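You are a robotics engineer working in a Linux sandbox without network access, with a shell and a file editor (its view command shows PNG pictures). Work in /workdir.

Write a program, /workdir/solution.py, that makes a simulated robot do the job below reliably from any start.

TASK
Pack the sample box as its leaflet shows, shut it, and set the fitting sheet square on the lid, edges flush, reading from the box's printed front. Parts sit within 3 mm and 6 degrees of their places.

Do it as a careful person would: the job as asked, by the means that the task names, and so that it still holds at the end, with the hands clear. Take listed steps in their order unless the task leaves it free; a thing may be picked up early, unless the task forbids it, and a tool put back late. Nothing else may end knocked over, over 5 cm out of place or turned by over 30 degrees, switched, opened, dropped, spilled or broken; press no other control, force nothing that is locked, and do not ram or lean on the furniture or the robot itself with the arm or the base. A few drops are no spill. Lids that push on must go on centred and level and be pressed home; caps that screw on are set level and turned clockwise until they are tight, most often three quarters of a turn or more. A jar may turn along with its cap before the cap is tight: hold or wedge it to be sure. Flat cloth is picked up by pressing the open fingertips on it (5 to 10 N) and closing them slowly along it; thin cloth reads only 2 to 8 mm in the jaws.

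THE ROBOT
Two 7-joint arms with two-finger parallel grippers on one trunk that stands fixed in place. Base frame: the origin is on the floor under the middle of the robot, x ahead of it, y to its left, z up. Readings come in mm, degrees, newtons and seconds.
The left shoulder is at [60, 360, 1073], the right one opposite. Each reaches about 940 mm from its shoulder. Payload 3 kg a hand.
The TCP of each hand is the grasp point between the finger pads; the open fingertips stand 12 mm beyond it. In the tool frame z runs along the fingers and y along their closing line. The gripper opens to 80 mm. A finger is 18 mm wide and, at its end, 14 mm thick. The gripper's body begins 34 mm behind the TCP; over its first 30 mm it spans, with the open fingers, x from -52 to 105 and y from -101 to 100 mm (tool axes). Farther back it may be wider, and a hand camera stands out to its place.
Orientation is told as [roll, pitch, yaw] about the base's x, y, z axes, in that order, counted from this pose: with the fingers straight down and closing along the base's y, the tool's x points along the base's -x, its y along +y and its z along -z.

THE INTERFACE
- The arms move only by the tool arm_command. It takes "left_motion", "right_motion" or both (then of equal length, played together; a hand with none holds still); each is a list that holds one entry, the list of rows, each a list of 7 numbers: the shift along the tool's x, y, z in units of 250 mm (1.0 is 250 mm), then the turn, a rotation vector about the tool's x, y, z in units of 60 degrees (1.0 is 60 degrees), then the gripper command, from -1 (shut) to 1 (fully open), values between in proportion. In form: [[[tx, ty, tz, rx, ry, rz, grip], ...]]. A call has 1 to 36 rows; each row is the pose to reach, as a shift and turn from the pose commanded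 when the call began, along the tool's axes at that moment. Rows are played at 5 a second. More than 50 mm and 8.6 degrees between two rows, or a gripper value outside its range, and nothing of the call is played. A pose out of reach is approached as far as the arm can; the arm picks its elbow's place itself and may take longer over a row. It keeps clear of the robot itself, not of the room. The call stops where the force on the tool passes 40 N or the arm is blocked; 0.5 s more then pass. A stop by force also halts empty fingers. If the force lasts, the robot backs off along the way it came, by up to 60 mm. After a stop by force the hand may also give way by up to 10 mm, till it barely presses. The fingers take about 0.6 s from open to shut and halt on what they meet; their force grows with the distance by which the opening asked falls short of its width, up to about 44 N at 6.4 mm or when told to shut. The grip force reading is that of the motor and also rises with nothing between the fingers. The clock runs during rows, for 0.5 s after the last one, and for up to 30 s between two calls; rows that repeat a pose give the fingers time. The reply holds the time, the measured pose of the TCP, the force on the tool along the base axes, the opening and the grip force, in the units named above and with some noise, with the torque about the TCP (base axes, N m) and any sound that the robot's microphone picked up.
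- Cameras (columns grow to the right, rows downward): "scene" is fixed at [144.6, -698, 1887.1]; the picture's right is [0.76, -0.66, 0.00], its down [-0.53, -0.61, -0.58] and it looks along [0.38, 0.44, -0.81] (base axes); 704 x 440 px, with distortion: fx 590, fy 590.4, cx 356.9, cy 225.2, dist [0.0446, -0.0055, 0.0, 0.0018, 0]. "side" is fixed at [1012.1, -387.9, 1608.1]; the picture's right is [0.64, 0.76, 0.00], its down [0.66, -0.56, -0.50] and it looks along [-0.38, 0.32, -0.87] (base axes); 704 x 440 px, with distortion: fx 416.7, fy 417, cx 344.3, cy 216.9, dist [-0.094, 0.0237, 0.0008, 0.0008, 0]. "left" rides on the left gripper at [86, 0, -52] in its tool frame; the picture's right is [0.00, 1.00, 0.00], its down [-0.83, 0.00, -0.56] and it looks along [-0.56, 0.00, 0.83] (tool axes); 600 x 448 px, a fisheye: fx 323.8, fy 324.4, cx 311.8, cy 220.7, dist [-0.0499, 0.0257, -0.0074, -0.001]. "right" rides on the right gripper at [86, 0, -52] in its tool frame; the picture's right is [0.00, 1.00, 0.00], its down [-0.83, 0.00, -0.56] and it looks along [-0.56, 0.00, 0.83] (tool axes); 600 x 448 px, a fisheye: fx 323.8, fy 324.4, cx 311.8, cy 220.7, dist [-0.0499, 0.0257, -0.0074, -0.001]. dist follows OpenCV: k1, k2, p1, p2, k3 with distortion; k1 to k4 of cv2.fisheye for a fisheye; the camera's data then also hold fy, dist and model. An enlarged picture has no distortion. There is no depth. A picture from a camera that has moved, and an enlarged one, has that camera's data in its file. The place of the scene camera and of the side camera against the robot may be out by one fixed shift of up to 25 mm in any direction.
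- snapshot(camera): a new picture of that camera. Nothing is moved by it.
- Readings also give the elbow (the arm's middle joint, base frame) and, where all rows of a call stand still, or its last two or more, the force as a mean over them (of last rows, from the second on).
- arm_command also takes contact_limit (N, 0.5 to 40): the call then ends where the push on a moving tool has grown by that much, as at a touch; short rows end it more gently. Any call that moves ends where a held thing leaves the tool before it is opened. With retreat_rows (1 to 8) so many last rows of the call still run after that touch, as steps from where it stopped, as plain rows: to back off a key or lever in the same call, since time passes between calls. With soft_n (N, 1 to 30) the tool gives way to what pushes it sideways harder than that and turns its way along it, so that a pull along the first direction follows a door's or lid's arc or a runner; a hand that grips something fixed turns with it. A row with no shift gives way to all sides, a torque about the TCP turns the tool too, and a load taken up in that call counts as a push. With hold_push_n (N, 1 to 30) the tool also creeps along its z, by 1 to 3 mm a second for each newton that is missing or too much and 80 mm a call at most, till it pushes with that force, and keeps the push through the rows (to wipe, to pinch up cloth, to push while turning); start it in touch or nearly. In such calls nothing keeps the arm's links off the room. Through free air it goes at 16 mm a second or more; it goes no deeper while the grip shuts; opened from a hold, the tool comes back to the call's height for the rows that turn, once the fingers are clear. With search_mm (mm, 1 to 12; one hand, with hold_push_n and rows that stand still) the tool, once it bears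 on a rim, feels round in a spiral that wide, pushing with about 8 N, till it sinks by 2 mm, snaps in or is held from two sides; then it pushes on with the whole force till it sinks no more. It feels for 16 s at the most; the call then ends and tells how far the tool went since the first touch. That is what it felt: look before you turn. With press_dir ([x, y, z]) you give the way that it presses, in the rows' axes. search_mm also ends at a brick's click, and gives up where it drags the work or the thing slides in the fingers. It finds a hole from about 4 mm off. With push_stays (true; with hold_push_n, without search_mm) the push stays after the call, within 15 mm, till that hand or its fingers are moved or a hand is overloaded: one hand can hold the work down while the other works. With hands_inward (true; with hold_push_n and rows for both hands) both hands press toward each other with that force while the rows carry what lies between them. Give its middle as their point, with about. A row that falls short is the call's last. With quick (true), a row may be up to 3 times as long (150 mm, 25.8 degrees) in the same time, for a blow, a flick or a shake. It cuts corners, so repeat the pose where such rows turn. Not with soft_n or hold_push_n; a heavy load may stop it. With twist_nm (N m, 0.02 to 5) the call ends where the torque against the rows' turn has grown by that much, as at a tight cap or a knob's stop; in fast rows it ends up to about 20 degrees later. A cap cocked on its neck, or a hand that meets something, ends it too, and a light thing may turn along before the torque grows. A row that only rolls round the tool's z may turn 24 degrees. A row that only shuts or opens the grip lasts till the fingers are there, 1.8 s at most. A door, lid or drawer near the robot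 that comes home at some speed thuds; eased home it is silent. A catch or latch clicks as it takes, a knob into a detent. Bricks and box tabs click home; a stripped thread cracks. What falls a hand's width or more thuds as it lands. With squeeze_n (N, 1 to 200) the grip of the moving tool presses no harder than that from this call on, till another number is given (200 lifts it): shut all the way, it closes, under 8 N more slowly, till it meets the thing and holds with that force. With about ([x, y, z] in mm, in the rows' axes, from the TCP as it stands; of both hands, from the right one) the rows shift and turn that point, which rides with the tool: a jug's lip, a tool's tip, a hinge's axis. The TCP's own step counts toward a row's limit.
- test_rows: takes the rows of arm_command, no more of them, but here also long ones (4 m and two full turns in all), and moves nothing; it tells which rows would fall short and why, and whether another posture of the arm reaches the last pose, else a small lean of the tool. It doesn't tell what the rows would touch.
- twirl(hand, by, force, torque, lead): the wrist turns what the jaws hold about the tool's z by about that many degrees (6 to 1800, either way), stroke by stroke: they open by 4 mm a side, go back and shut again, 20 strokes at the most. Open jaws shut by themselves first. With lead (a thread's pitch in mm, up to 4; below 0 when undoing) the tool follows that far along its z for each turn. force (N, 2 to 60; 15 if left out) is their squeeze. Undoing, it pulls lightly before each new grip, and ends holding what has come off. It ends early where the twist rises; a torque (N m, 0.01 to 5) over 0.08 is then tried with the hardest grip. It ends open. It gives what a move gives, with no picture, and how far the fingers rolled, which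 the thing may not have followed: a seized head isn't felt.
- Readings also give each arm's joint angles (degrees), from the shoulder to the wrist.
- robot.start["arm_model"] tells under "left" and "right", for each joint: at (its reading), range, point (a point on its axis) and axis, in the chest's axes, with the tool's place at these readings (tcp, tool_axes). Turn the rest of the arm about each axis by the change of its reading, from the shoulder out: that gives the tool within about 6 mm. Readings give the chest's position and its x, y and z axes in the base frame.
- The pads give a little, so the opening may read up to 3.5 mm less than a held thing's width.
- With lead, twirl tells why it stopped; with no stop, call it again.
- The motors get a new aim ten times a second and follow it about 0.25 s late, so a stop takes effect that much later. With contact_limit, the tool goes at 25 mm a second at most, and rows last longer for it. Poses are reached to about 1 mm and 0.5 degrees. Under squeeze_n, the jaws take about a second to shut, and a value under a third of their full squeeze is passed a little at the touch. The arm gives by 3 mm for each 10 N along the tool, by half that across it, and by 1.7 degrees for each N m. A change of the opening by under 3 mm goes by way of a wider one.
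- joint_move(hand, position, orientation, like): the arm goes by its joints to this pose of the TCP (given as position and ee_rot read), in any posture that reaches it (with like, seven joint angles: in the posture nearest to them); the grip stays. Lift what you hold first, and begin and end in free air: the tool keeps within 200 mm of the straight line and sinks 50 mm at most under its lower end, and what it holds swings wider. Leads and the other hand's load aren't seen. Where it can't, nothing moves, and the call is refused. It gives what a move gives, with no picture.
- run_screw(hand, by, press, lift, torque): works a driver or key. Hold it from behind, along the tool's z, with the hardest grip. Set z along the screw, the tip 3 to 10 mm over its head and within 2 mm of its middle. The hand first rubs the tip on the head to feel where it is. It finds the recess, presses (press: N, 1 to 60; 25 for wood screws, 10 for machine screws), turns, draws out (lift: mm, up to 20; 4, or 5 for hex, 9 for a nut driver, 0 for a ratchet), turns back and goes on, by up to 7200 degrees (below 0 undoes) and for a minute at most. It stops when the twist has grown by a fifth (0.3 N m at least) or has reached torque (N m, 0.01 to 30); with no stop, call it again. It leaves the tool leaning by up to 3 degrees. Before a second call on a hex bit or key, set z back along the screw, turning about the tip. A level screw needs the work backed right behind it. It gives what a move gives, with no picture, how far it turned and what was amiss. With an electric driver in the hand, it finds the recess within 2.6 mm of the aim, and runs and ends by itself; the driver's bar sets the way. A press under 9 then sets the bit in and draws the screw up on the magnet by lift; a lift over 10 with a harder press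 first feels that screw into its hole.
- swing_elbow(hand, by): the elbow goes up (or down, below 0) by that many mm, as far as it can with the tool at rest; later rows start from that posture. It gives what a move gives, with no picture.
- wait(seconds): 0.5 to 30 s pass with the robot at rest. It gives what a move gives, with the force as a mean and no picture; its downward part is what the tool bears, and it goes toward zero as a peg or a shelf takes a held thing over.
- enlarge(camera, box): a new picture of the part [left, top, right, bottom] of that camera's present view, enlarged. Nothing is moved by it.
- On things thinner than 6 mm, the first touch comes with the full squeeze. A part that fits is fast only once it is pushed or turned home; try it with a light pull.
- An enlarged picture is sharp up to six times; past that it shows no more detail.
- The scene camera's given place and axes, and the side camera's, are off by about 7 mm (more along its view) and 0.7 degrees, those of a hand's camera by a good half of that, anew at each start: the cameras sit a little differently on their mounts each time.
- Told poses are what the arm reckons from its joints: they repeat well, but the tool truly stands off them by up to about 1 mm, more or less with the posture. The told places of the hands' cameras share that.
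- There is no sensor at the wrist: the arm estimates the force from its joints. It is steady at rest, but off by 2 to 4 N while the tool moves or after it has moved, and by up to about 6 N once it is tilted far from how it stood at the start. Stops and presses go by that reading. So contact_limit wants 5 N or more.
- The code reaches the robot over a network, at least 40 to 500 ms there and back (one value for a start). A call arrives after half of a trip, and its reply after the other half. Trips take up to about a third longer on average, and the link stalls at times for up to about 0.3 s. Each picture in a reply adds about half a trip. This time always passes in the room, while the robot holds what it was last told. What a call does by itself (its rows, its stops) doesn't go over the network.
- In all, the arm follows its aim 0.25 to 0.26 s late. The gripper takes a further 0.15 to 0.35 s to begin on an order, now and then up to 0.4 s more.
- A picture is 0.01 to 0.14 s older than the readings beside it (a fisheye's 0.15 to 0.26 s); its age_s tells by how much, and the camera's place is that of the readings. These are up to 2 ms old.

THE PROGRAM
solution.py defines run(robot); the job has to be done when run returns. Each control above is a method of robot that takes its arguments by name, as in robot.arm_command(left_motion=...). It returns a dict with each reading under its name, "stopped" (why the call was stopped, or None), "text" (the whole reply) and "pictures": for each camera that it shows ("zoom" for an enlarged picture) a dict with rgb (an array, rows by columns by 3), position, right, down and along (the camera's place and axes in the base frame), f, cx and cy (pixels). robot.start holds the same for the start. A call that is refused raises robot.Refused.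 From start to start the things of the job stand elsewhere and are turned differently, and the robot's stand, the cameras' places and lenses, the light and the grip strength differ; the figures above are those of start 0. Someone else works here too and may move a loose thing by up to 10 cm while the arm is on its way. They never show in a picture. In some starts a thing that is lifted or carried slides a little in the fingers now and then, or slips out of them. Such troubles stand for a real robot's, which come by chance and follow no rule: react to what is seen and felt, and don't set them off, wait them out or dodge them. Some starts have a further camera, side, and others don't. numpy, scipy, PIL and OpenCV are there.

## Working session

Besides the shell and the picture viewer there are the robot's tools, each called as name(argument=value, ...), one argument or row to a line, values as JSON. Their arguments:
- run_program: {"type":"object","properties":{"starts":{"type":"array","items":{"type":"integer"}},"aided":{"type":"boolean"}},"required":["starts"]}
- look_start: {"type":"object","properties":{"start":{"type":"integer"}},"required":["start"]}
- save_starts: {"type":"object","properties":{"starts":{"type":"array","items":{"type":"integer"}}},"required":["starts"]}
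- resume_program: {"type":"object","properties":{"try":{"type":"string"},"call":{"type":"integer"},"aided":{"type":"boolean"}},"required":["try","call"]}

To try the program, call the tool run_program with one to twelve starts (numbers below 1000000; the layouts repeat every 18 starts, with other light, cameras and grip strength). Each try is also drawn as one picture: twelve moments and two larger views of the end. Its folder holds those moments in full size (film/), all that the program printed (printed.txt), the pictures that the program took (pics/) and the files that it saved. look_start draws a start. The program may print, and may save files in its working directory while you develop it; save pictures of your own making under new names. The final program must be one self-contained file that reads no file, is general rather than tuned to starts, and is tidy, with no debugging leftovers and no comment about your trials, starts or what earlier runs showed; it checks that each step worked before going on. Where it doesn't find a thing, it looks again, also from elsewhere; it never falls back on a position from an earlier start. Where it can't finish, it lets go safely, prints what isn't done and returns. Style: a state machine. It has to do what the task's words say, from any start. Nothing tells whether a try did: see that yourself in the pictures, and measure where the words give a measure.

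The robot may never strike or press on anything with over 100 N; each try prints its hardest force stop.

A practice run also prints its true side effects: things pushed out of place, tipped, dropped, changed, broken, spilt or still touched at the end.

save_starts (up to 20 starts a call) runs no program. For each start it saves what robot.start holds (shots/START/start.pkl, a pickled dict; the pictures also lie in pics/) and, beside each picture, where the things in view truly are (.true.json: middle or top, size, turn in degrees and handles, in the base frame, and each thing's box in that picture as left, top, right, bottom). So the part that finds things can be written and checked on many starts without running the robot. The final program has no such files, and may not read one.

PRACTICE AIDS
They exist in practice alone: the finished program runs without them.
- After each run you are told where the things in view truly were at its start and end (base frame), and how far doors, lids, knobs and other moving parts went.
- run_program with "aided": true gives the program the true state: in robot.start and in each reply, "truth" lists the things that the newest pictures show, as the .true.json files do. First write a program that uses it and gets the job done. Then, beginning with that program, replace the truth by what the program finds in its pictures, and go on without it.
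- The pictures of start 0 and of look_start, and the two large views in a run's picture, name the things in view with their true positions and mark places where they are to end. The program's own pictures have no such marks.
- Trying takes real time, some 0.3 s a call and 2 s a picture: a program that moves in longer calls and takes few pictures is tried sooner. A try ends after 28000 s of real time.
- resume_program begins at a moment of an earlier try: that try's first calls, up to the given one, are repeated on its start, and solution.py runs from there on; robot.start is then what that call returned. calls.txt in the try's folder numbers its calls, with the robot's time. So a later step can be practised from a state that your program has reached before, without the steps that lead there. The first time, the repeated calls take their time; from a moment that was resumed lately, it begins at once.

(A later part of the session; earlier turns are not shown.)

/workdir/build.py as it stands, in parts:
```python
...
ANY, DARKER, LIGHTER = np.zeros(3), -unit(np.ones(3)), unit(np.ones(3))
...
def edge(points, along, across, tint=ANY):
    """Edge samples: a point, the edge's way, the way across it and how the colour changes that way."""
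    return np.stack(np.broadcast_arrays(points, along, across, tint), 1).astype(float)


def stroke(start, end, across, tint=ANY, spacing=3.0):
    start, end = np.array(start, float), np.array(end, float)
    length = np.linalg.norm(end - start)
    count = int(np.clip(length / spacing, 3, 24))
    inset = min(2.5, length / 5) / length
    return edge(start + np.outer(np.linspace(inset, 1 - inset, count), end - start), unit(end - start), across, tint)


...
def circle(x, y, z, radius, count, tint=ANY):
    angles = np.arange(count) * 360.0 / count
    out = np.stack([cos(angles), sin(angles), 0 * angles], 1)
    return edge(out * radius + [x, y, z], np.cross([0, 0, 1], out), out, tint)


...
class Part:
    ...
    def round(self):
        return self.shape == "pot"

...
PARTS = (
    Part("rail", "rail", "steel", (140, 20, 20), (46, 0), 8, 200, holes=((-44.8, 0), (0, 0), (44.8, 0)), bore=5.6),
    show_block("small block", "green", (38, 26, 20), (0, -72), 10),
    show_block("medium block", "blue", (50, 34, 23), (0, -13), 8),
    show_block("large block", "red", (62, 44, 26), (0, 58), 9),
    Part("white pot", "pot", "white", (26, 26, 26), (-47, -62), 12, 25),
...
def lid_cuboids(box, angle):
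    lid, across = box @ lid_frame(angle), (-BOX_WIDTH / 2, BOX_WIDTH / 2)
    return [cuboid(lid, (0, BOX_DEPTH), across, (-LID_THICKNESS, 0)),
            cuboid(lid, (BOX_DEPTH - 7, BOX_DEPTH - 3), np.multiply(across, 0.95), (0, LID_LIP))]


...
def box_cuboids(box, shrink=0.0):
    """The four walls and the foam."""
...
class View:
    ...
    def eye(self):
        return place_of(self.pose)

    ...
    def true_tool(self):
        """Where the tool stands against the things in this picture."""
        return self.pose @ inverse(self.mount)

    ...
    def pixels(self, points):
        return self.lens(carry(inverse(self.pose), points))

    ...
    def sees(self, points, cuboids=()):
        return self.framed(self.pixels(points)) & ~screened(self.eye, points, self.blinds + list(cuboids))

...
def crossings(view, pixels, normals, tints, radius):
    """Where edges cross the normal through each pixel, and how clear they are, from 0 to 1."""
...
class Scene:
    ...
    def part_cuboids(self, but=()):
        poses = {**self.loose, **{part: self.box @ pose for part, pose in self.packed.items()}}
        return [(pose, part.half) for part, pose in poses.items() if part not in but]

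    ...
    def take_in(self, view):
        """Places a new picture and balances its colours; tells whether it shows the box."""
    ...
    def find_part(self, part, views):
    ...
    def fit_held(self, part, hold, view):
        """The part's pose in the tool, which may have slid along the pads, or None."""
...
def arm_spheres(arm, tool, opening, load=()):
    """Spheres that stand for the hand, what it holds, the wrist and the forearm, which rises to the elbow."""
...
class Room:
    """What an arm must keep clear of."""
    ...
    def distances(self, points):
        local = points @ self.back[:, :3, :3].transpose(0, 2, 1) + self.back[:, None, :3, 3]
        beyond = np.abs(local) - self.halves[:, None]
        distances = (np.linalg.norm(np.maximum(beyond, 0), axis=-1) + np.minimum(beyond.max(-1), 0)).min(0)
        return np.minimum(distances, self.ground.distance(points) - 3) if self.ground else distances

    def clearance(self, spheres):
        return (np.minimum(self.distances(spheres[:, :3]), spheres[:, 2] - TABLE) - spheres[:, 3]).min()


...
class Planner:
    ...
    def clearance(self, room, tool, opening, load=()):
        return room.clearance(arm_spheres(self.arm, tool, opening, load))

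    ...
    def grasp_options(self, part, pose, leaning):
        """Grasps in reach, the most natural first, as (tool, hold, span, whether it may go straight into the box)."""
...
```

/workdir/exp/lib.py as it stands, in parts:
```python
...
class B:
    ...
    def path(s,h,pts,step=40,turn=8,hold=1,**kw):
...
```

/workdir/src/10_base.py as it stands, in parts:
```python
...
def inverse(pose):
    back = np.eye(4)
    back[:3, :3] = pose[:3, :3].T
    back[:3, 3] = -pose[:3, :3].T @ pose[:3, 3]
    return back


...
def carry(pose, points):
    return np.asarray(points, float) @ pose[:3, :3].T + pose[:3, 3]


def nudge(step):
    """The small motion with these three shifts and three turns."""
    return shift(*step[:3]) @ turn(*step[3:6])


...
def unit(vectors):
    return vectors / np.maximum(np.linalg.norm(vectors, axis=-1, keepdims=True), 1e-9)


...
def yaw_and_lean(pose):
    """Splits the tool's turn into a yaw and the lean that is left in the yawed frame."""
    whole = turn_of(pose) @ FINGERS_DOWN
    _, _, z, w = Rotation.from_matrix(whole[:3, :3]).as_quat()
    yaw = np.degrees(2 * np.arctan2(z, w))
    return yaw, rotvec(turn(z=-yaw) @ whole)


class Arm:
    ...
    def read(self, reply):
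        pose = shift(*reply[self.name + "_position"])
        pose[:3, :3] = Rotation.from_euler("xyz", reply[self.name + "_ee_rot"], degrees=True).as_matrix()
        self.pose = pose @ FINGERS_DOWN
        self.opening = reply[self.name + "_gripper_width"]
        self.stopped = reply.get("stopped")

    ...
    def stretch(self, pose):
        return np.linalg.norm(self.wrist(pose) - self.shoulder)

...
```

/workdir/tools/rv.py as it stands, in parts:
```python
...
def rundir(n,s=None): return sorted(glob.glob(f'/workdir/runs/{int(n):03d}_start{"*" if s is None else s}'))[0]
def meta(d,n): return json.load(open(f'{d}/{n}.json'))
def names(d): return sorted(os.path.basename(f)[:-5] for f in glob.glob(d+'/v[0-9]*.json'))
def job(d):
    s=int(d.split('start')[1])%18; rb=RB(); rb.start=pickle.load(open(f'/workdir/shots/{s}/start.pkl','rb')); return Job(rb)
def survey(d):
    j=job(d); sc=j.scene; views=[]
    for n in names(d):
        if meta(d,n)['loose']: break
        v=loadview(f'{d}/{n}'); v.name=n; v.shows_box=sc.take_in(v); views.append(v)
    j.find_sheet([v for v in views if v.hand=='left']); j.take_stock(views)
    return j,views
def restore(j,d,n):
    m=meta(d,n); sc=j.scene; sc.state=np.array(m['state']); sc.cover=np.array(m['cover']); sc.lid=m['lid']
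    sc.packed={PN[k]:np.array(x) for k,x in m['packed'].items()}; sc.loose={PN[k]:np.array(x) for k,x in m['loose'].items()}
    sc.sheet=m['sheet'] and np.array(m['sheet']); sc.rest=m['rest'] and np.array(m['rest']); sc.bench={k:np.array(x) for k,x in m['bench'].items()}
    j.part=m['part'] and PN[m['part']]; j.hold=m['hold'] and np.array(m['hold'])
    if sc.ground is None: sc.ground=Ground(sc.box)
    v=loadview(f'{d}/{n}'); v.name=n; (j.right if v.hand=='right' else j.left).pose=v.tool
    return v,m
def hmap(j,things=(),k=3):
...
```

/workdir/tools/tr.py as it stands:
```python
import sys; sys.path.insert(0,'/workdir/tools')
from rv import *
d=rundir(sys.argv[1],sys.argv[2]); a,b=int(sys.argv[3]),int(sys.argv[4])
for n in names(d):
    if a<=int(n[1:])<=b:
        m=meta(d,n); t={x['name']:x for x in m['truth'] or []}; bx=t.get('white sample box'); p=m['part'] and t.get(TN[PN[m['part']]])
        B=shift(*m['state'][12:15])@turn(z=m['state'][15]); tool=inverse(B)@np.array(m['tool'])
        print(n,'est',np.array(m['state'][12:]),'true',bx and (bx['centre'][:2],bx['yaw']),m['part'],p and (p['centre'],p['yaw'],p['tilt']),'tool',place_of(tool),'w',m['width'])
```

run_program(
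  starts=[2,0,8],
  aided=true,
)

```text
start 2: the program ran to its end; ended at 535 s after 385 calls; force stops 0; side effects: none; picture: runs/021_start2/film.png
truly, at the start (base frame, mm): white sample box middle [643.0, -8.0, 759.0], turned -98.0 degrees; sample rail middle [800.0, -215.0, 740.0], turned -48.0 degrees; large show block middle [669.0, -236.0, 743.0], turned -90.0 degrees; medium show block middle [574.0, -249.0, 741.0], turned 75.0 degrees; small show block middle [673.0, -314.0, 740.0], turned -111.0 degrees; yellow grease pot middle [486.0, 23.0, 744.0], turned 130.0 degrees; white cap pot middle [467.0, -138.0, 743.0], turned -177.0 degrees; orange seal pack middle [563.0, -176.0, 742.0], turned -110.0 degrees; fitting sheet middle [708.0, 239.0, 765.0], turned -26.0 degrees; blue camera head middle [572.0, -388.0, 779.0], turned -90.0 degrees; green magnet head middle [634.0, -388.0, 781.0], turned -90.0 degrees; red probe head middle [696.0, -388.0, 775.0], turned -90.0 degrees; dock post middle [645.0, -478.0, 775.0], turned -94.0 degrees; tool block middle [665.0, -388.0, 763.0], turned -90.0 degrees; sample box lid middle [788.0, -28.0, 827.0], turned to 150.0 degrees (shut 0.0, open 150.0); yellow nozzle head middle [758.0, -388.0, 776.0], turned -90.0 degrees
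truly, at the end (base frame, mm): white sample box middle [648.0, -8.0, 759.0], turned -98.0 degrees; sample rail middle [693.0, -14.0, 764.0], turned -97.0 degrees; large show block middle [657.0, 49.0, 767.0], turned -97.0 degrees; medium show block middle [647.0, -21.0, 765.0], turned 82.0 degrees; small show block middle [639.0, -80.0, 764.0], turned 83.0 degrees; yellow grease pot middle [486.0, 23.0, 744.0], turned 130.0 degrees; white cap pot middle [593.0, -63.0, 767.0], turned -87.0 degrees; orange seal pack middle [599.0, -1.0, 766.0], turned -97.0 degrees; fitting sheet middle [708.0, 239.0, 765.0], turned -26.0 degrees; blue camera head middle [572.0, -388.0, 779.0], turned -90.0 degrees; green magnet head middle [634.0, -388.0, 781.0], turned -90.0 degrees; dock post middle [645.0, -478.0, 775.0], turned -94.0 degrees; red probe head middle [696.0, -388.0, 775.0], turned -90.0 degrees; tool block middle [665.0, -388.0, 763.0], turned -90.0 degrees
truly, parts that move: sample box lid turns from 0 (shut) to 150 (open) degrees: 150 at the start, 150 to 150 on the way, 150 at the end
1 ] [-0.04  0.1  -0.04] in box [ 0.38  0.08 48.68] [ 0.29 -0.15  0.08]
   v305 held w 48.5 d [ 0.18  0.12 -0.14] [ 0.02 -0.32 -0.03] in box [ 0.91 -0.35 16.93] [ 0.08 -0.1  -0.19]
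  #310 STOP stopped in row 4 (right hand): the force on the tool changed by as much as was asked; the commanded pose now lies on the row's line, as far along as the tool got
  #310 short right [9.21 0.31] joints [-0.3, 48.5, 37.2, 101.7, -46.6, 43.4, -109.3] F [-0.4, -0.4, 0.4] w 48.5
   v311 held w 48.5 d [0.12 0.25 0.51] [ 0.01 -4.78 -0.09] in box [ 0.35  0.55 10.59] [ 4.85 -0.18 -0.13]
#311 t=398 withdraw 
   v313 held w 48.5 d [-0.39 -0.22  0.08] [ 0.12  0.26 -0.02] in box [ 0.56  2.32 63.62] [ 4.51 -0.34  0.36]
#313 t=400 pack orange pack
   v315 held w 48.5 d [0.44 0.22 0.13] [-0.09 -0.2  -0.02] in box [-0.14 -0.49 49.15] [ 0.55 -0.2  -0.08]
   v321 held w 48.5 d [ 0.02  0.13 -0.04] [-0.01 -0.38 -0.05] in box [ 0.29 -0.84 16.07] [ 0.01 -0.16  0.22]
   v327 held w 48.5 d [-0.01  0.07  0.04] [-0.01 -0.16 -0.03] in box [ 0.37 -0.28  1.19] [-0.26 -0.37  0.23]
   v331 pocket False [ 0.59 -0.71  2.62] [0.91 0.18 0.32]
   v334 pocket False [0.02 0.2  8.1 ] [-3.36 -0.8   0.29]
#334 t=425 pick orange pack
  #335 test: right hand would fall short: row 5, 6 (row 5: joint 7 at its end (1 is at the shoulder); short by 6.0 mm and 60.0 degrees; another posture of the arm reaches th
   find orange pack False v341
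#341 t=434 search orange pack
   find orange pack False v344
   find orange pack False v346
   v348 no box
   find orange pack False v348
   find orange pack False v350
   find orange pack False v352
   find orange pack False v352
   find yellow pot [-165.    8.   14.] v352
#352 t=457 raise_lid 
  #357 short left [167.28 178.86] joints [22.3, 66.1, 8.0, 24.2, -27.3, 98.6, -43.9] F [-0.9, 0.1, -1.3] w 50.0
   v360 lid 150.7 150.0
#360 t=476 raise_lid 
  #365 short left [167.17 178.5 ] joints [24.3, 65.3, 0.3, 25.6, -20.8, 97.6, -44.2] F [0.1, 1.4, -0.4] w 50.0
   v368 lid 150.5 150.0
#368 t=495 raise_lid 
  #373 short left [164.82 178.73] joints [25.2, 63.2, -5.3, 29.5, -14.6, 94.2, -48.7] F [0.5, 1.5, -1.6] w 50.0
   v376 lid 150.5 150.0
#376 t=514 raise_lid 
  #381 short left [165.41 179.27] joints [30.1, 64.9, -21.6, 28.4, -0.5, 94.5, -50.7] F [0.5, 0.7, 0.1] w 50.0
   v384 lid 150.7 150.0
#384 t=532 raise_lid 
Stopped: could not get at what lies under the lid
Not done: pack the orange pack, pack the yellow pot, shut the lid, set the sheet on the lid
calls 385 time 535.4 cpu 41

start 0: the program ran to its end; ended at 286 s after 165 calls; force stops 0; side effects: none; picture: runs/021_start0/film.png
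truly, at the start (base frame, mm): white sample box middle [624.0, -48.0, 759.0], turned -92.0 degrees; sample rail middle [833.0, -325.0, 740.0], turned 9.0 degrees; large show block middle [724.0, -248.0, 743.0], turned -82.0 degrees; medium show block middle [773.0, -163.0, 741.0], turned -173.0 degrees; small show block middle [485.0, -372.0, 740.0], turned 119.0 degrees; yellow grease pot middle [659.0, -205.0, 744.0], turned -100.0 degrees; white cap pot middle [721.0, -343.0, 743.0], turned -163.0 degrees; orange seal pack middle [568.0, -279.0, 742.0], turned -103.0 degrees; fitting sheet middle [582.0, 154.0, 765.0], turned 1.0 degrees; blue camera head middle [572.0, -438.0, 779.0], turned -90.0 degrees; sheet rest middle [582.0, 154.0, 747.0], turned -83.0 degrees; green magnet head middle [634.0, -438.0, 781.0], turned -90.0 degrees; sample box lid middle [770.0, -53.0, 827.0], turned to 150.0 degrees (shut 0.0, open 150.0); tool block middle [665.0, -438.0, 763.0], turned -90.0 degrees; red probe head middle [696.0, -438.0, 775.0], turned -90.0 degrees; dock post middle [645.0, -528.0, 775.0], turned -94.0 degrees
truly, at the end (base frame, mm): white sample box middle [628.0, -47.0, 759.0], turned -92.0 degrees; sample rail middle [673.0, -49.0, 764.0], turned 88.0 degrees; large show block middle [724.0, -248.0, 743.0], turned -82.0 degrees; medium show block middle [773.0, -163.0, 741.0], turned -173.0 degrees; small show block middle [626.0, -120.0, 764.0], turned -92.0 degrees; yellow grease pot middle [659.0, -205.0, 744.0], turned -100.0 degrees; white cap pot middle [721.0, -343.0, 743.0], turned -163.0 degrees; orange seal pack middle [568.0, -279.0, 742.0], turned -103.0 degrees; fitting sheet middle [582.0, 154.0, 765.0], turned 1.0 degrees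; blue camera head middle [572.0, -438.0, 779.0], turned -90.0 degrees; green magnet head middle [634.0, -438.0, 781.0], turned -90.0 degrees; red probe head middle [696.0, -438.0, 775.0], turned -90.0 degrees; dock post middle [645.0, -528.0, 775.0], turned -94.0 degrees; tool block middle [665.0, -438.0, 763.0], turned -90.0 degrees
truly, parts that move: sample box lid turns from 0 (shut) to 150 (open) degrees: 150 at the start, 150 to 150 on the way, 150 at the end
 along as the tool got
  #94 short right [7.87 0.21] joints [-14.0, 45.6, 37.7, 109.5, -41.6, 39.5, -38.8] F [-0.6, 0.2, -1.6] w 25.4
   v095 held w 25.4 d [-0.03  0.01 -0.01] [ 0.   -0.04  0.01] in box [-0.16  0.45  9.54] [ -0.04  -0.27 179.81]
#95 t=156 withdraw 
   v097 held w 25.4 d [ 0.05 -0.01  0.01] [ 0.    0.19 -0.  ] in box [-0.81 -0.08 64.17] [  0.34  -0.31 179.77]
#97 t=158 pack small block
   v099 held w 25.4 d [ 0.06  0.   -0.04] [ 0.01  0.   -0.02] in box [ 0.44  0.58 47.7 ] [   0.28   -0.23 -179.69]
   v105 held w 25.4 d [-0.08 -0.01  0.05] [-0.01  0.09  0.01] in box [-0.69 -0.1  16.76] [   0.04   -0.15 -179.68]
  #110 STOP stopped in row 4 (right hand): the force on the tool changed by as much as was asked; the commanded pose now lies on the row's line, as far along as the tool got
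  #110 short right [8.16 0.2 ] joints [-13.6, 45.2, 36.9, 109.7, -40.7, 38.7, -39.4] F [-2.1, 0.8, 0.3] w 25.4
   v111 held w 25.4 d [ 0.02  0.01 -0.01] [-0.   -0.13  0.02] in box [-1.26 -0.44  9.83] [ -0.16   0.03 179.79]
#111 t=175 withdraw 
   v113 held w 25.4 d [ 0.05 -0.    0.01] [-0.    0.11 -0.  ] in box [-0.94  0.33 64.01] [ -0.07   0.08 179.78]
#113 t=177 pack small block
   v115 held w 25.4 d [ 0.06  0.01 -0.04] [-0.02  0.03  0.  ] in box [-0.05  0.19 47.81] [ -0.04   0.05 179.77]
   v121 held w 25.4 d [-0.03 -0.02 -0.  ] [ 0.01  0.04 -0.01] in box [-1.09  0.57 15.81] [  0.62   0.13 179.82]
   v127 held w 25.4 d [ 0.01  0.01 -0.01] [ 0.01 -0.12  0.  ] in box [ 0.03 -0.4   2.25] [  0.4    0.06 179.83]
   v131 pocket True [-0.84 -0.39 -0.07] [-0.    0.04 -0.14]
Packed the small block.
#131 t=199 raise_lid 
  #137 short left [164.04 179.96] joints [26.2, 65.0, 2.1, 25.5, -20.8, 100.1, -38.7] F [0.6, -0.5, 1.0] w 49.9
   v140 lid 150.0 150.0
#140 t=221 raise_lid 
  #145 short left [163.63 179.57] joints [27.8, 63.3, -4.0, 28.8, -15.4, 97.9, -39.5] F [0.3, -0.1, 2.0] w 49.9
   v148 lid 150.3 150.0
#148 t=241 raise_lid 
  #153 short left [163.99 179.66] joints [30.9, 63.8, -15.2, 28.7, -5.6, 97.6, -41.8] F [1.0, 0.0, 2.2] w 49.9
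   v156 lid 150.1 150.0
#156 t=261 raise_lid 
  #161 short left [163.22 179.57] joints [33.0, 67.4, -27.5, 24.0, 6.1, 99.7, -44.3] F [0.4, -0.9, 0.7] w 49.9
   v164 lid 150.2 150.0
#164 t=282 raise_lid 
Stopped: could not get at what lies under the lid
Not done: pack the medium block, pack the large block, pack the white pot, pack the orange pack, pack the yellow pot, shut the lid, set the sheet on the lid
calls 165 time 286.0 cpu 20

start 8: the program ran to its end; ended at 142 s after 40 calls; force stops 0; side effects: none; picture: runs/021_start8/film.png
truly, at the start (base frame, mm): white sample box middle [621.0, -32.0, 759.0], turned -83.0 degrees; sample rail middle [794.0, -274.0, 740.0], turned 100.0 degrees; large show block middle [716.0, -212.0, 743.0], turned -67.0 degrees; medium show block middle [510.0, -344.0, 741.0], turned 4.0 degrees; small show block middle [621.0, -208.0, 740.0], turned 87.0 degrees; yellow grease pot middle [496.0, -194.0, 744.0], turned -152.0 degrees; white cap pot middle [637.0, -328.0, 743.0], turned 80.0 degrees; orange seal pack middle [569.0, -259.0, 742.0], turned 96.0 degrees; fitting sheet middle [659.0, 192.0, 765.0], turned 5.0 degrees; sheet rest middle [659.0, 192.0, 747.0], turned -79.0 degrees; sample box lid middle [766.0, -13.0, 827.0], turned to 150.0 degrees (shut 0.0, open 150.0); green magnet head middle [634.0, -438.0, 781.0], turned -90.0 degrees; blue camera head middle [572.0, -438.0, 779.0], turned -90.0 degrees; red probe head middle [696.0, -438.0, 775.0], turned -90.0 degrees; tool block middle [665.0, -438.0, 763.0], turned -90.0 degrees; yellow nozzle head middle [758.0, -438.0, 776.0], turned -90.0 degrees
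truly, at the end (base frame, mm): white sample box middle [621.0, -32.0, 759.0], turned -83.0 degrees; sample rail middle [835.0, -339.0, 740.0], turned 103.0 degrees; large show block middle [716.0, -212.0, 743.0], turned -67.0 degrees; medium show block middle [510.0, -344.0, 741.0], turned 4.0 degrees; small show block middle [621.0, -208.0, 740.0], turned 87.0 degrees; yellow grease pot middle [496.0, -194.0, 744.0], turned -152.0 degrees; white cap pot middle [637.0, -328.0, 743.0], turned 80.0 degrees; orange seal pack middle [569.0, -259.0, 742.0], turned 96.0 degrees; fitting sheet middle [659.0, 192.0, 765.0], turned 5.0 degrees; blue camera head middle [572.0, -438.0, 779.0], turned -90.0 degrees; green magnet head middle [634.0, -438.0, 781.0], turned -90.0 degrees; red probe head middle [696.0, -438.0, 775.0], turned -90.0 degrees; dock post middle [645.0, -528.0, 775.0], turned -94.0 degrees; tool block middle [665.0, -438.0, 763.0], turned -90.0 degrees
truly, parts that move: sample box lid turns from 0 (shut) to 150 (open) degrees: 150 at the start, 150 to 150 on the way, 150 at the end
#0 t=0 survey 
   v011 no box
   v024 sheet [-217.01   65.84  -25.4 ] [ -0.    -0.   -92.51]
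   find rail [ 142. -261.   10.] v024
   find small block [ -21. -174.   10.] v024
   find medium block [-148. -296.   12.] v024
   find large block [  72. -190.   13.] v024
   find white pot [ -21. -296.   13.] v024
   find orange pack [ -79. -219.   12.] v024
   find yellow pot [-144. -146.   14.] v024
#24 t=39 pick rail
   v028 no box
   find rail [ 161. -307.   10.] v028
#28 t=60 search rail
   find rail [ 173. -332.   10.] v031
#31 t=80 search rail
   find rail [ 172. -333.   10.] v033
#33 t=92 search rail
   find rail [ 173. -332.   10.] v035
#35 t=104 search rail
   find rail [ 172. -332.   10.] v037
#37 t=116 search rail
   find rail [ 173. -332.   10.] v039
#39 t=128 search rail
Stopped: could not find the rail where a hand can take it
Not done: pack the rail, pack the small block, pack the medium block, pack the large block, pack the white pot, pack the orange pack, pack the yellow pot, shut the lid, set the sheet on the lid
calls 40 time 141.8 cpu 83
```

```bash
cd /workdir && sed -n '/^1[3][1-7]\b/p' runs/021_start0/calls.txt | cut -c1-260; head -3 runs/021_start0/calls.txt | cut -c1-200; grep -n "small\|in box" runs/021_start0/printed.txt | cut -c1-150 | head -40; python3 tools/tr.py 21 0 60 131 | cut -c1-200
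```

```text
131 199.1 s snapshot
132 202.0 s arm_command
133 205.3 s arm_command
134 209.1 s arm_command
135 209.3 s snapshot
136 212.3 s arm_command
137 213.4 s arm_command
1 2.5 s arm_command
2 4.6 s arm_command
3 4.8 s snapshot
5:   find small block [-128. -329.   10.] v024
17:   v038 held w 19.8 d [-0.33 -0.29 -0.05] [ 0.02  0.   -0.04] in box [-0.12  0.15 47.84] [-10.12  -0.19   0.16]
18:   v044 held w 19.8 d [ 0.09 -0.13 -0.08] [ 0.01  0.05 -0.01] in box [-0.44  1.04 16.64] [-9.97 -0.02 -0.31]
19:   v050 held w 19.8 d [-0.03 -0.02 -0.  ] [ 0. -0.  0.] in box [0.34 1.5  3.47] [-9.82 -0.08  0.18]
22:#54 t=98 pick small block
27:#65 t=116 pack small block
28:   v067 held w 25.4 d [ 0.11 -0.01 -0.07] [ 0.09  0.18 -0.07] in box [-1.24  0.23 48.7 ] [  -0.01   -0.21 -179.78]
29:   v073 held w 25.4 d [-0.02 -0.01  0.03] [ 0.06  0.22 -0.03] in box [-0.55 -0.32 16.94] [  0.36   0.28 179.72]
32:   v079 held w 25.4 d [-0.07 -0.    0.  ] [0.01 0.24 0.01] in box [-0.3  -0.22  9.45] [  -0.73   -0.25 -179.78]
34:   v081 held w 25.4 d [ 0.12  0.01 -0.01] [0.   0.22 0.01] in box [-0.72  0.01 63.74] [  -1.05   -0.27 -179.83]
35:#81 t=139 pack small block
36:   v083 held w 25.4 d [ 0.04  0.   -0.05] [-0.    0.02  0.  ] in box [ 0.25 -0.3  48.39] [  -0.02    0.19 -179.92]
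37:   v089 held w 25.4 d [-0.07 -0.01  0.03] [-0.01  0.11  0.01] in box [-1.03 -0.44 16.24] [  -0.23    0.36 -179.92]
40:   v095 held w 25.4 d [-0.03  0.01 -0.01] [ 0.   -0.04  0.01] in box [-0.16  0.45  9.54] [ -0.04  -0.27 179.81]
42:   v097 held w 25.4 d [ 0.05 -0.01  0.01] [ 0.    0.19 -0.  ] in box [-0.81 -0.08 64.17] [  0.34  -0.31 179.77]
43:#97 t=158 pack small block
44:   v099 held w 25.4 d [ 0.06  0.   -0.04] [ 0.01  0.   -0.02] in box [ 0.44  0.58 47.7 ] [   0.28   -0.23 -179.69]
45:   v105 held w 25.4 d [-0.08 -0.01  0.05] [-0.01  0.09  0.01] in box [-0.69 -0.1  16.76] [   0.04   -0.15 -179.68]
48:   v111 held w 25.4 d [ 0.02  0.01 -0.01] [-0.   -0.13  0.02] in box [-1.26 -0.44  9.83] [ -0.16   0.03 179.79]
50:   v113 held w 25.4 d [ 0.05 -0.    0.01] [-0.    0.11 -0.  ] in box [-0.94  0.33 64.01] [ -0.07   0.08 179.78]
51:#113 t=177 pack small block
52:   v115 held w 25.4 d [ 0.06  0.01 -0.04] [-0.02  0.03  0.  ] in box [-0.05  0.19 47.81] [ -0.04   0.05 179.77]
53:   v121 held w 25.4 d [-0.03 -0.02 -0.  ] [ 0.01  0.04 -0.01] in box [-1.09  0.57 15.81] [  0.62   0.13 179.82]
54:   v127 held w 25.4 d [ 0.01  0.01 -0.01] [ 0.01 -0.12  0.  ] in box [ 0.03 -0.4   2.25] [  0.4    0.06 179.83]
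56:Packed the small block.
v065 est [627.63 -47.28 729.7   -2.16] true ([628.0, -47.0], -92.0) small block ([485.0, -372.0, 775.0], 119.0, 1) tool [-130.53 -329.45   57.08] w 25.4
v067 est [627.63 -47.28 729.7   -2.16] true ([628.0, -47.0], -92.0) small block ([625.0, -121.0, 813.0], -92.0, 0) tool [ -0.09 -74.69  94.75] w 25.4
v073 est [627.85 -47.46 729.67  -2.15] true ([628.0, -47.0], -92.0) small block ([625.0, -121.0, 781.0], -93.0, 0) tool [ -0.   -73.53  63.29] w 25.4
v079 est [627.85 -47.41 729.67  -2.15] true ([628.0, -47.0], -92.0) small block ([625.0, -121.0, 774.0], -92.0, 0) tool [ -0.03 -73.58  55.46] w 25.4
v081 est [627.88 -47.46 729.66  -2.18] true ([628.0, -47.0], -92.0) small block ([625.0, -121.0, 828.0], -92.0, 0) tool [ -0.15 -73.69 109.73] w 25.4
v083 est [627.89 -47.46 729.65  -2.12] true ([628.0, -47.0], -92.0) small block ([625.0, -120.0, 813.0], -92.0, 0) tool [ -0.09 -72.9   94.24] w 25.4
v089 est [627.83 -47.48 729.64  -2.12] true ([628.0, -47.0], -92.0) small block ([626.0, -121.0, 781.0], -92.0, 1) tool [  0.18 -74.16  62.45] w 25.4
v095 est [627.83 -47.49 729.64  -2.14] true ([628.0, -47.0], -92.0) small block ([625.0, -120.0, 774.0], -92.0, 1) tool [ -0.67 -73.51  55.52] w 25.4
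v097 est [627.82 -47.54 729.63  -2.14] true ([628.0, -47.0], -92.0) small block ([625.0, -121.0, 829.0], -92.0, 1) tool [ -0.06 -73.75 110.19] w 25.4
v099 est [627.83 -47.5  729.63  -2.11] true ([628.0, -47.0], -92.0) small block ([625.0, -120.0, 812.0], -92.0, 1) tool [ -0.9  -73.08  93.78] w 25.4
v105 est [627.82 -47.63 729.62  -2.13] true ([628.0, -47.0], -92.0) small block ([625.0, -121.0, 781.0], -92.0, 1) tool [ -0.18 -73.96  62.9 ] w 25.4
v111 est [627.82 -47.67 729.62  -2.13] true ([628.0, -47.0], -92.0) small block ([626.0, -121.0, 774.0], -92.0, 1) tool [  0.27 -74.59  56.01] w 25.4
v113 est [627.86 -47.73 729.62  -2.14] true ([628.0, -47.0], -92.0) small block ([625.0, -121.0, 828.0], -92.0, 1) tool [ -0.57 -74.   110.1 ] w 25.4
v115 est [627.85 -47.73 729.62  -2.12] true ([628.0, -47.0], -92.0) small block ([625.0, -120.0, 812.0], -92.0, 1) tool [ -0.54 -73.01  93.7 ] w 25.4
v121 est [627.82 -47.7  729.62  -2.11] true ([628.0, -47.0], -92.0) small block ([625.0, -121.0, 780.0], -92.0, 0) tool [ -0.89 -74.08  61.83] w 25.4
v127 est [627.82 -47.71 729.61  -2.12] true ([628.0, -47.0], -92.0) small block ([626.0, -120.0, 767.0], -92.0, 0) tool [  0.23 -72.82  48.45] w 25.4
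v131 est [627.85 -47.67 729.61  -2.12] true ([628.0, -47.0], -92.0) small block ([626.0, -120.0, 764.0], -92.0, 0) tool [ -0.11 -73.29 103.12] w 39.5
```

```bash
cd /workdir && cat > /tmp/c.py <<'E'
import sys; sys.path.insert(0,'/workdir/tools')
from rv import *
d=rundir(21,8); j,views=survey(d); sc=j.scene
v,m=restore(j,d,'v039'); sc.take_in(v); p=PARTS[0]; sc.find_part(p,[v])
t=time.time(); o=j.planner.grasp_options(p,sc.loose[p],True); print(len(o),time.time()-t)
room=j.planner.room([p]); r2=Room(box_cuboids(sc.box)+lid_cuboids(sc.box,150)+sc.part_cuboids([p]))
for tool,hold,span,pl in o[:14]:
    s=arm_spheres(j.right,tool,29); dd=room.distances(s[:,:3])-s[:,3]; k=dd.argmin()
    print(yaw_and_lean(tool),pl,round(j.right.stretch(tool)),room.clearance(s).round(1),r2.clearance(s).round(1),carry(inverse(tool),s[k,:3]),s[k])
im,H=hmap(j,m['truth']); cv2.imwrite('/tmp/b.png',im)
a=cv2.imread(d+'/v039.png'); cv2.imwrite('/tmp/a.png',np.hstack([cv2.resize(im,None,fx=448/im.shape[0],fy=448/im.shape[0])[:448],a]))
E
python3 /tmp/c.py
```

```text
410 0.13097596168518066
(np.float64(102.87134228653485), array([0., 0., 0.])) True 696 -7.5 11.6 [-20. -94. -42.] [ 922.12 -298.74  795.65    1.5 ]
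(np.float64(102.87134228653485), array([0., 0., 0.])) True 696 -7.5 12.6 [-20. -94. -42.] [ 922.12 -298.74  796.65    1.5 ]
(np.float64(-77.12865771346516), array([0., 0., 0.])) True 696 -7.5 11.6 [-20.    80.57 -42.  ] [ 917.94 -340.73  795.65    1.5 ]
(np.float64(-77.12865771346516), array([0., 0., 0.])) True 696 -7.5 12.6 [-20.    80.57 -42.  ] [ 917.94 -340.73  796.65    1.5 ]
(np.float64(102.87134228653485), array([ 0., 12.,  0.])) True 690 -7.5 9.9 [-20. -94. -42.] [ 920.27 -290.65  790.57    1.5 ]
(np.float64(102.87134228653485), array([ -0., -12.,   0.])) True 706 -7.5 9.9 [-20. -94. -42.] [ 924.16 -307.68  798.89    1.5 ]
(np.float64(102.87134228653485), array([ 0., 12.,  0.])) True 690 -7.5 10.9 [-20. -94. -42.] [ 920.27 -290.65  791.57    1.5 ]
(np.float64(102.87134228653485), array([ -0., -12.,   0.])) True 706 -7.5 10.9 [-20. -94. -42.] [ 924.16 -307.68  799.89    1.5 ]
(np.float64(-77.12865771346515), array([ 0., 12., -0.])) True 706 -7.5 9.9 [-20.    80.57 -42.  ] [ 919.79 -348.81  790.57    1.5 ]
(np.float64(-77.12865771346515), array([ -0., -12.,  -0.])) True 690 -7.5 9.9 [-20.    80.57 -42.  ] [ 915.9  -331.79  798.89    1.5 ]
(np.float64(-77.12865771346515), array([ 0., 12., -0.])) True 706 -7.5 10.9 [-20.    80.57 -42.  ] [ 919.79 -348.81  791.57    1.5 ]
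(np.float64(-77.12865771346515), array([ -0., -12.,  -0.])) True 690 -7.5 10.9 [-20.    80.57 -42.  ] [ 915.9  -331.79  799.89    1.5 ]
(np.float64(102.87134228653485), array([0., 0., 0.])) False 693 -7.5 6.6 [-20. -94. -42.] [ 917.67 -279.24  790.65    1.5 ]
(np.float64(102.87134228653485), array([0., 0., 0.])) False 701 -7.5 6.6 [-20. -94. -42.] [ 926.58 -318.24  790.65    1.5 ]
```

View /tmp/a.png

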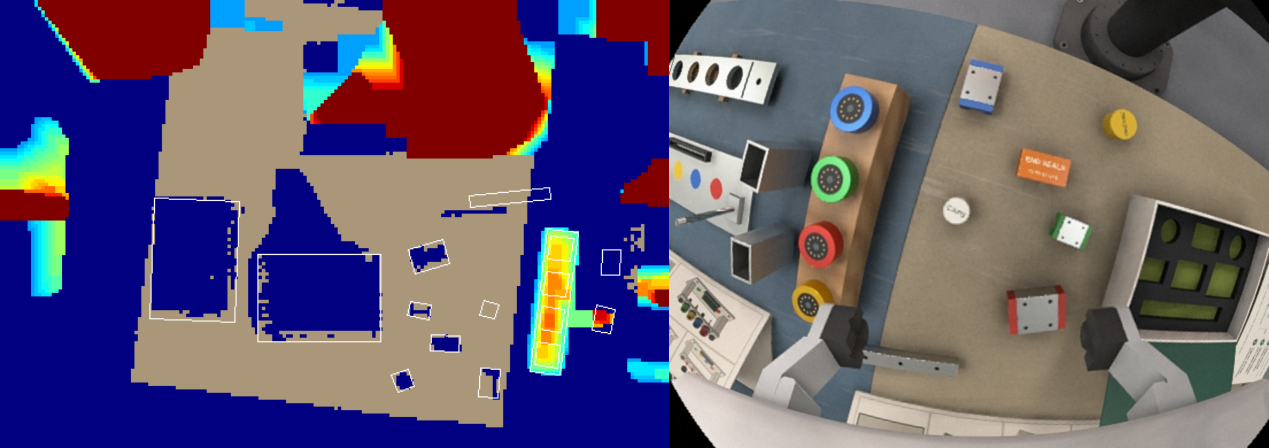

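```bash
cd /workdir && cat > /tmp/c.py <<'E'
import sys; sys.path.insert(0,'/workdir/tools')
from rv import *
from scipy.optimize import least_squares
import collections
obs=collections.defaultdict(list)
for d in [rundir(21,0),rundir(21,2),rundir(12,2)]:
    j=job(d); seen=collections.Counter()
    for n in names(d):
        m=meta(d,n)
        if not m['hold'] or 'block' not in m['part']: continue
        seen[m['part']]+=1
        if seen[m['part']]>3: continue
        v,m=restore(j,d,n); sc=j.scene; v.mount = v.mount @ nudge(sc.state[:6]); v.pose=v.tool@v.mount
        h=sc.fit_held(j.part,j.hold,v); obs[j.part].append((v,h,box_cuboids(sc.box,.7),d[-10:]+n))
def model(p,q):
    x,y,z=p.half; E={}
    xn,xf,zc,cn,hx,hy,yc,zb=x+q[0],x+q[0],z+q[1],x-p.cap+q[2],.22*2*x+q[3],.33*2*y+q[4],y+q[5],-z+q[6]
    for s,t in((1,'+'),(-1,'-')):
        E['top'+t]=stroke((s*xn,-yc,zc),(s*xn,yc,zc),(s,0,0)); E['cap'+t]=stroke((s*cn,-y,z),(s*cn,y,z),(s,0,0))
        E['bot'+t]=np.concatenate([stroke((s*xn,k*yc,zb),(s*xn,k*yc*.6,zb),(s,0,0)) for k in(1,-1)])
        E['vert'+t]=np.concatenate([stroke((s*xn,k*yc,zb),(s*xn,k*yc,zc),(0,k,0)) for k in(1,-1)])
        E['capside'+t]=np.concatenate([stroke((s*xn,k*yc,zc),(s*cn,k*yc,zc),(0,k,0),spacing=30) for k in(1,-1)])
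        E['hole'+t]=np.concatenate([circle(s*hx,k*hy,z,p.bore/2+q[7],8,LIGHTER) for k in(1,-1)])
    E['side']=np.concatenate([stroke((-cn,k*y,z),(cn,k*y,z),(0,k,0),spacing=4.01) for k in(1,-1)])
    return E
for p,L in obs.items():
    data=[]
    for v,h,cub,n in L:
        P=v.true_tool@h; eye=carry(inverse(P),v.eye); far='-' if eye[0]>0 else '+'; R={}
        for k,e in model(p,np.zeros(8)).items():
            if k in('bot'+far,'vert'+far): continue
            ok=v.sees(carry(P,e[:,0]),cub)
            if ok.sum()<2: continue
            px,al,ac=(v.pixels(carry(P,e[:,0]+.1*w)) for w in(0,e[:,1],e[:,2]))
            nm=unit((al-px)[:,::-1]*[1,-1]); nm*=np.where(((ac-px)*nm).sum(1)<0,-1,1)[:,None]
            pl,cl=crossings(v,px,nm,e[:,3],3.); ok&=cl[:,0]>.4
            if ok.sum()<2: continue
            R[k.replace(far,'F').replace('+','N').replace('-','N')]=np.median(pl[ok,0]).round(1); data.append((v,P,k,ok,px+nm*pl[:,:1],nm,L.index((v,h,cub,n)) if 0 else n))
        print(p.name[:3],n,' '.join(f'{k}{x:+.1f}' for k,x in sorted(R.items())))
E
python3 /tmp/c.py
```

```text
sma 021_start0v065 botN+0.3 capF-0.3 capN+0.9 capsideN-0.4 holeF-0.1 holeN+0.1 topF-1.7 topN+1.5 vertN-0.4
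sma 021_start0v067 botN+1.0 capF-0.4 capN+1.4 capsideN-0.8 holeF-0.1 holeN-0.1 topF-1.6 vertN-0.0
sma 021_start0v073 botN+2.9 capF-0.4 capN+1.6 capsideN-0.7 holeF-0.1 holeN+0.0 topF+0.4 topN+3.2 vertN+0.0
sma 021_start2v079 botN-0.7 capF+0.1 capN+0.4 capsideF-0.9 holeF-0.3 holeN-0.3 topF-0.7 topN+0.5 vertN-0.2
sma 021_start2v082 botN+0.1 capF+0.3 capN-0.0 capsideF-0.8 holeF-0.4 holeN-0.3 topF-0.5 topN+1.5 vertN+0.4
sma 021_start2v098 botN+1.0 capF-0.2 capN+2.2 capsideN-0.2 holeF-0.2 holeN-0.3 topF-1.4 vertN-0.6
sma 012_start2v090 botN+0.0 capF-0.2 capN+1.1 capsideN-1.3 holeF-0.3 holeN-0.4 side-0.2 topF-2.1 topN+0.6 vertN-0.7
sma 012_start2v092 botN+0.3 capF-0.2 capN+0.5 capsideN-0.4 holeF-0.5 holeN-0.3 side-0.2 topF-2.4 topN+0.1 vertN-0.2
sma 012_start2v098 capF-0.1 capN+0.6 capsideN-0.5 holeF-0.4 holeN-0.5 side-0.2 topF-1.2 topN+3.0 vertN-0.1
lar 021_start2v062 botN+1.4 capF+0.6 capN+2.7 capsideF-0.3 capsideN-1.6 holeF-0.2 holeN+0.1 side+0.8 topF-1.1 vertN-0.2
lar 021_start2v156 botN+0.6 capF+0.7 capN+0.3 capsideF-1.1 capsideN-0.7 holeF-0.2 holeN-0.1 side+1.4 topF-1.0 topN+2.7 vertN-0.0
lar 021_start2v158 botN+1.0 capF-0.1 capN+0.5 capsideF-1.5 capsideN-0.9 holeF-0.2 holeN+0.0 side+0.8 topF-2.6 topN+2.6 vertN+0.2
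lar 012_start2v065 botN+0.7 capF-0.1 capN+0.4 capsideF-1.5 capsideN-1.5 holeF-0.2 holeN+0.0 side+0.9 topF-2.1 topN+1.8 vertN-0.8
lar 012_start2v068 botN+0.8 capF+0.1 capN+0.4 capsideF-0.9 capsideN-1.3 holeF-0.1 holeN-0.0 side+1.3 topF-1.5 topN+2.2 vertN-0.5
lar 012_start2v190 botN+0.5 capF+0.5 capN+0.4 capsideF-0.8 capsideN-1.1 holeF-0.1 holeN-0.0 side+0.9 topF-0.9 topN+2.6 vertN-0.4
med 021_start2v127 botN+0.5 capF-0.2 capN+0.5 capsideN-1.5 holeF-0.2 holeN-0.2 topF-2.1 topN+2.5 vertN-0.9
med 021_start2v129 botN+0.5 capF+0.1 capN+0.4 capsideN-1.0 holeF-0.3 holeN-0.1 side+0.2 topF-0.8 topN+2.3 vertN-0.4
med 021_start2v135 botN+0.6 capF+0.1 capN+0.3 capsideN-0.9 holeF-0.3 holeN-0.2 side+0.3 topF-1.1 topN+1.7 vertN-0.3
med 012_start2v119 botN+1.0 capF+0.4 capN+2.5 capsideN-1.2 holeF-0.2 holeN-0.0 side+0.8 topF-1.8 vertN-0.2
med 012_start2v122 botN+0.5 capF+0.3 capN+1.8 capsideN-1.3 holeF-0.2 holeN-0.1 side+0.5 topF-0.8 topN+3.2 vertN-0.5
med 012_start2v138 botN+1.6 capF+0.3 capN+2.5 capsideN-0.4 holeF-0.2 holeN-0.2 side+0.3 topF-0.9 topN+2.4 vertN-0.2
```

```bash
cd /workdir && cat > /tmp/d.py <<'E'
exec(open('/tmp/c.py').read().split('for p,L in obs.items():')[0])
def pts(p,q):
    x,y,z=p.half; E={}
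    xn,zc,cn,hx,hy,yc,zb=x+q[0],z+q[1],x-p.cap+q[2],.22*2*x+q[3],.33*2*y+q[4],y+q[5],-z+q[6]
    def st(a,b,ac,n=8):
        a,b=np.array(a,float),np.array(b,float); return edge(a+np.outer(np.linspace(.15,.85,n),b-a),unit(b-a),ac)
    for s,t in((1,'+'),(-1,'-')):
        E['top'+t]=st((s*xn,-yc,zc),(s*xn,yc,zc),(s,0,0)); E['cap'+t]=st((s*cn,-y,z),(s*cn,y,z),(s,0,0))
        E['bot'+t]=np.concatenate([st((s*xn,k*yc,zb),(s*xn,k*yc*.6,zb),(s,0,0),3) for k in(1,-1)])
        E['vert'+t]=np.concatenate([st((s*xn,k*yc,zb),(s*xn,k*yc,zc),(0,k,0),5) for k in(1,-1)])
        E['capside'+t]=np.concatenate([st((s*xn,k*yc,zc),(s*cn,k*yc,zc),(0,k,0),2) for k in(1,-1)])
        E['hole'+t]=np.concatenate([circle(s*hx,k*hy,z,p.bore/2+q[7],8,LIGHTER) for k in(1,-1)])
    E['side']=np.concatenate([st((-cn,k*y,z),(cn,k*y,z),(0,k,0),10) for k in(1,-1)])
    return E
for p,L in obs.items():
  q=np.zeros(8); q[1]=-.5; steps=np.zeros((len(L),6))
  for it in range(3):
    data=[]
    for i,(v,h,cub,n) in enumerate(L):
        P=v.true_tool@nudge(steps[i])@h; eye=carry(inverse(P),v.eye); far='-' if eye[0]>0 else '+'
        for k,e in pts(p,q).items():
            if k in('bot'+far,'vert'+far): continue
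            ok=v.sees(carry(P,e[:,0]),cub)
            px,al,ac=(v.pixels(carry(P,e[:,0]+.1*w)) for w in(0,e[:,1],e[:,2]))
            nm=unit((al-px)[:,::-1]*[1,-1]); nm*=np.where(((ac-px)*nm).sum(1)<0,-1,1)[:,None]
            pl,cl=crossings(v,px,nm,e[:,3],3. if k[:3]=='cap' else 4.); ok&=cl[:,0]>.3
            data.append((i,k,ok,px+nm*pl[:,:1],nm))
    def res(x):
        E=pts(p,x[:8]); S=x[8:].reshape(-1,6); Ps=[v.true_tool@nudge(S[i])@h for i,(v,h,_,_) in enumerate(L)]
        return np.concatenate([((L[i][0].pixels(carry(Ps[i],E[k][:,0]))-t)*nm).sum(1)[ok] for i,k,ok,t,nm in data]+[x[:8]/3,(S/[10,3,10,2,2,2]).ravel()])
    r=least_squares(res,np.r_[q,steps.ravel()],loss='soft_l1',f_scale=.4); q=r.x[:8]; steps=r.x[8:].reshape(-1,6)
  print(p.name,'xn zc cn hx hy yc zb r',q,'step',steps.mean(0),'rms',np.median(abs(r.fun)).round(2))
E
python3 /tmp/d.py; python3 - <<'E'
import cv2,numpy as np
a=cv2.imread('/workdir/runs/003_start0/large_show.png');b=cv2.imread('/workdir/runs/021_start2/v156.png');print(a.shape)
b=cv2.resize(b[190:400,190:440],None,fx=3,fy=3,interpolation=cv2.INTER_CUBIC)
a=cv2.resize(a,None,fx=630/a.shape[0],fy=630/a.shape[0],interpolation=cv2.INTER_CUBIC)[:630]
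cv2.imwrite('/tmp/a.png',np.hstack([a,b]))
E
```

```text
small block xn zc cn hx hy yc zb r [ 0.19 -0.8   0.19  0.05  0.1  -0.14 -0.05 -0.09] step [ 0.06 -0.   -0.07 -0.03 -0.02 -0.09] rms 0.26
large block xn zc cn hx hy yc zb r [ 0.12 -1.01  0.35 -0.05  0.13 -0.27 -0.17 -0.02] step [ 0.43  0.03 -0.49 -0.03  0.15 -0.15] rms 0.24
medium block xn zc cn hx hy yc zb r [ 0.31 -0.91  0.35  0.03  0.09 -0.29  0.23 -0.07] step [ 0.32  0.01 -0.26  0.03  0.   -0.11] rms 0.24
(600, 600, 3)
```

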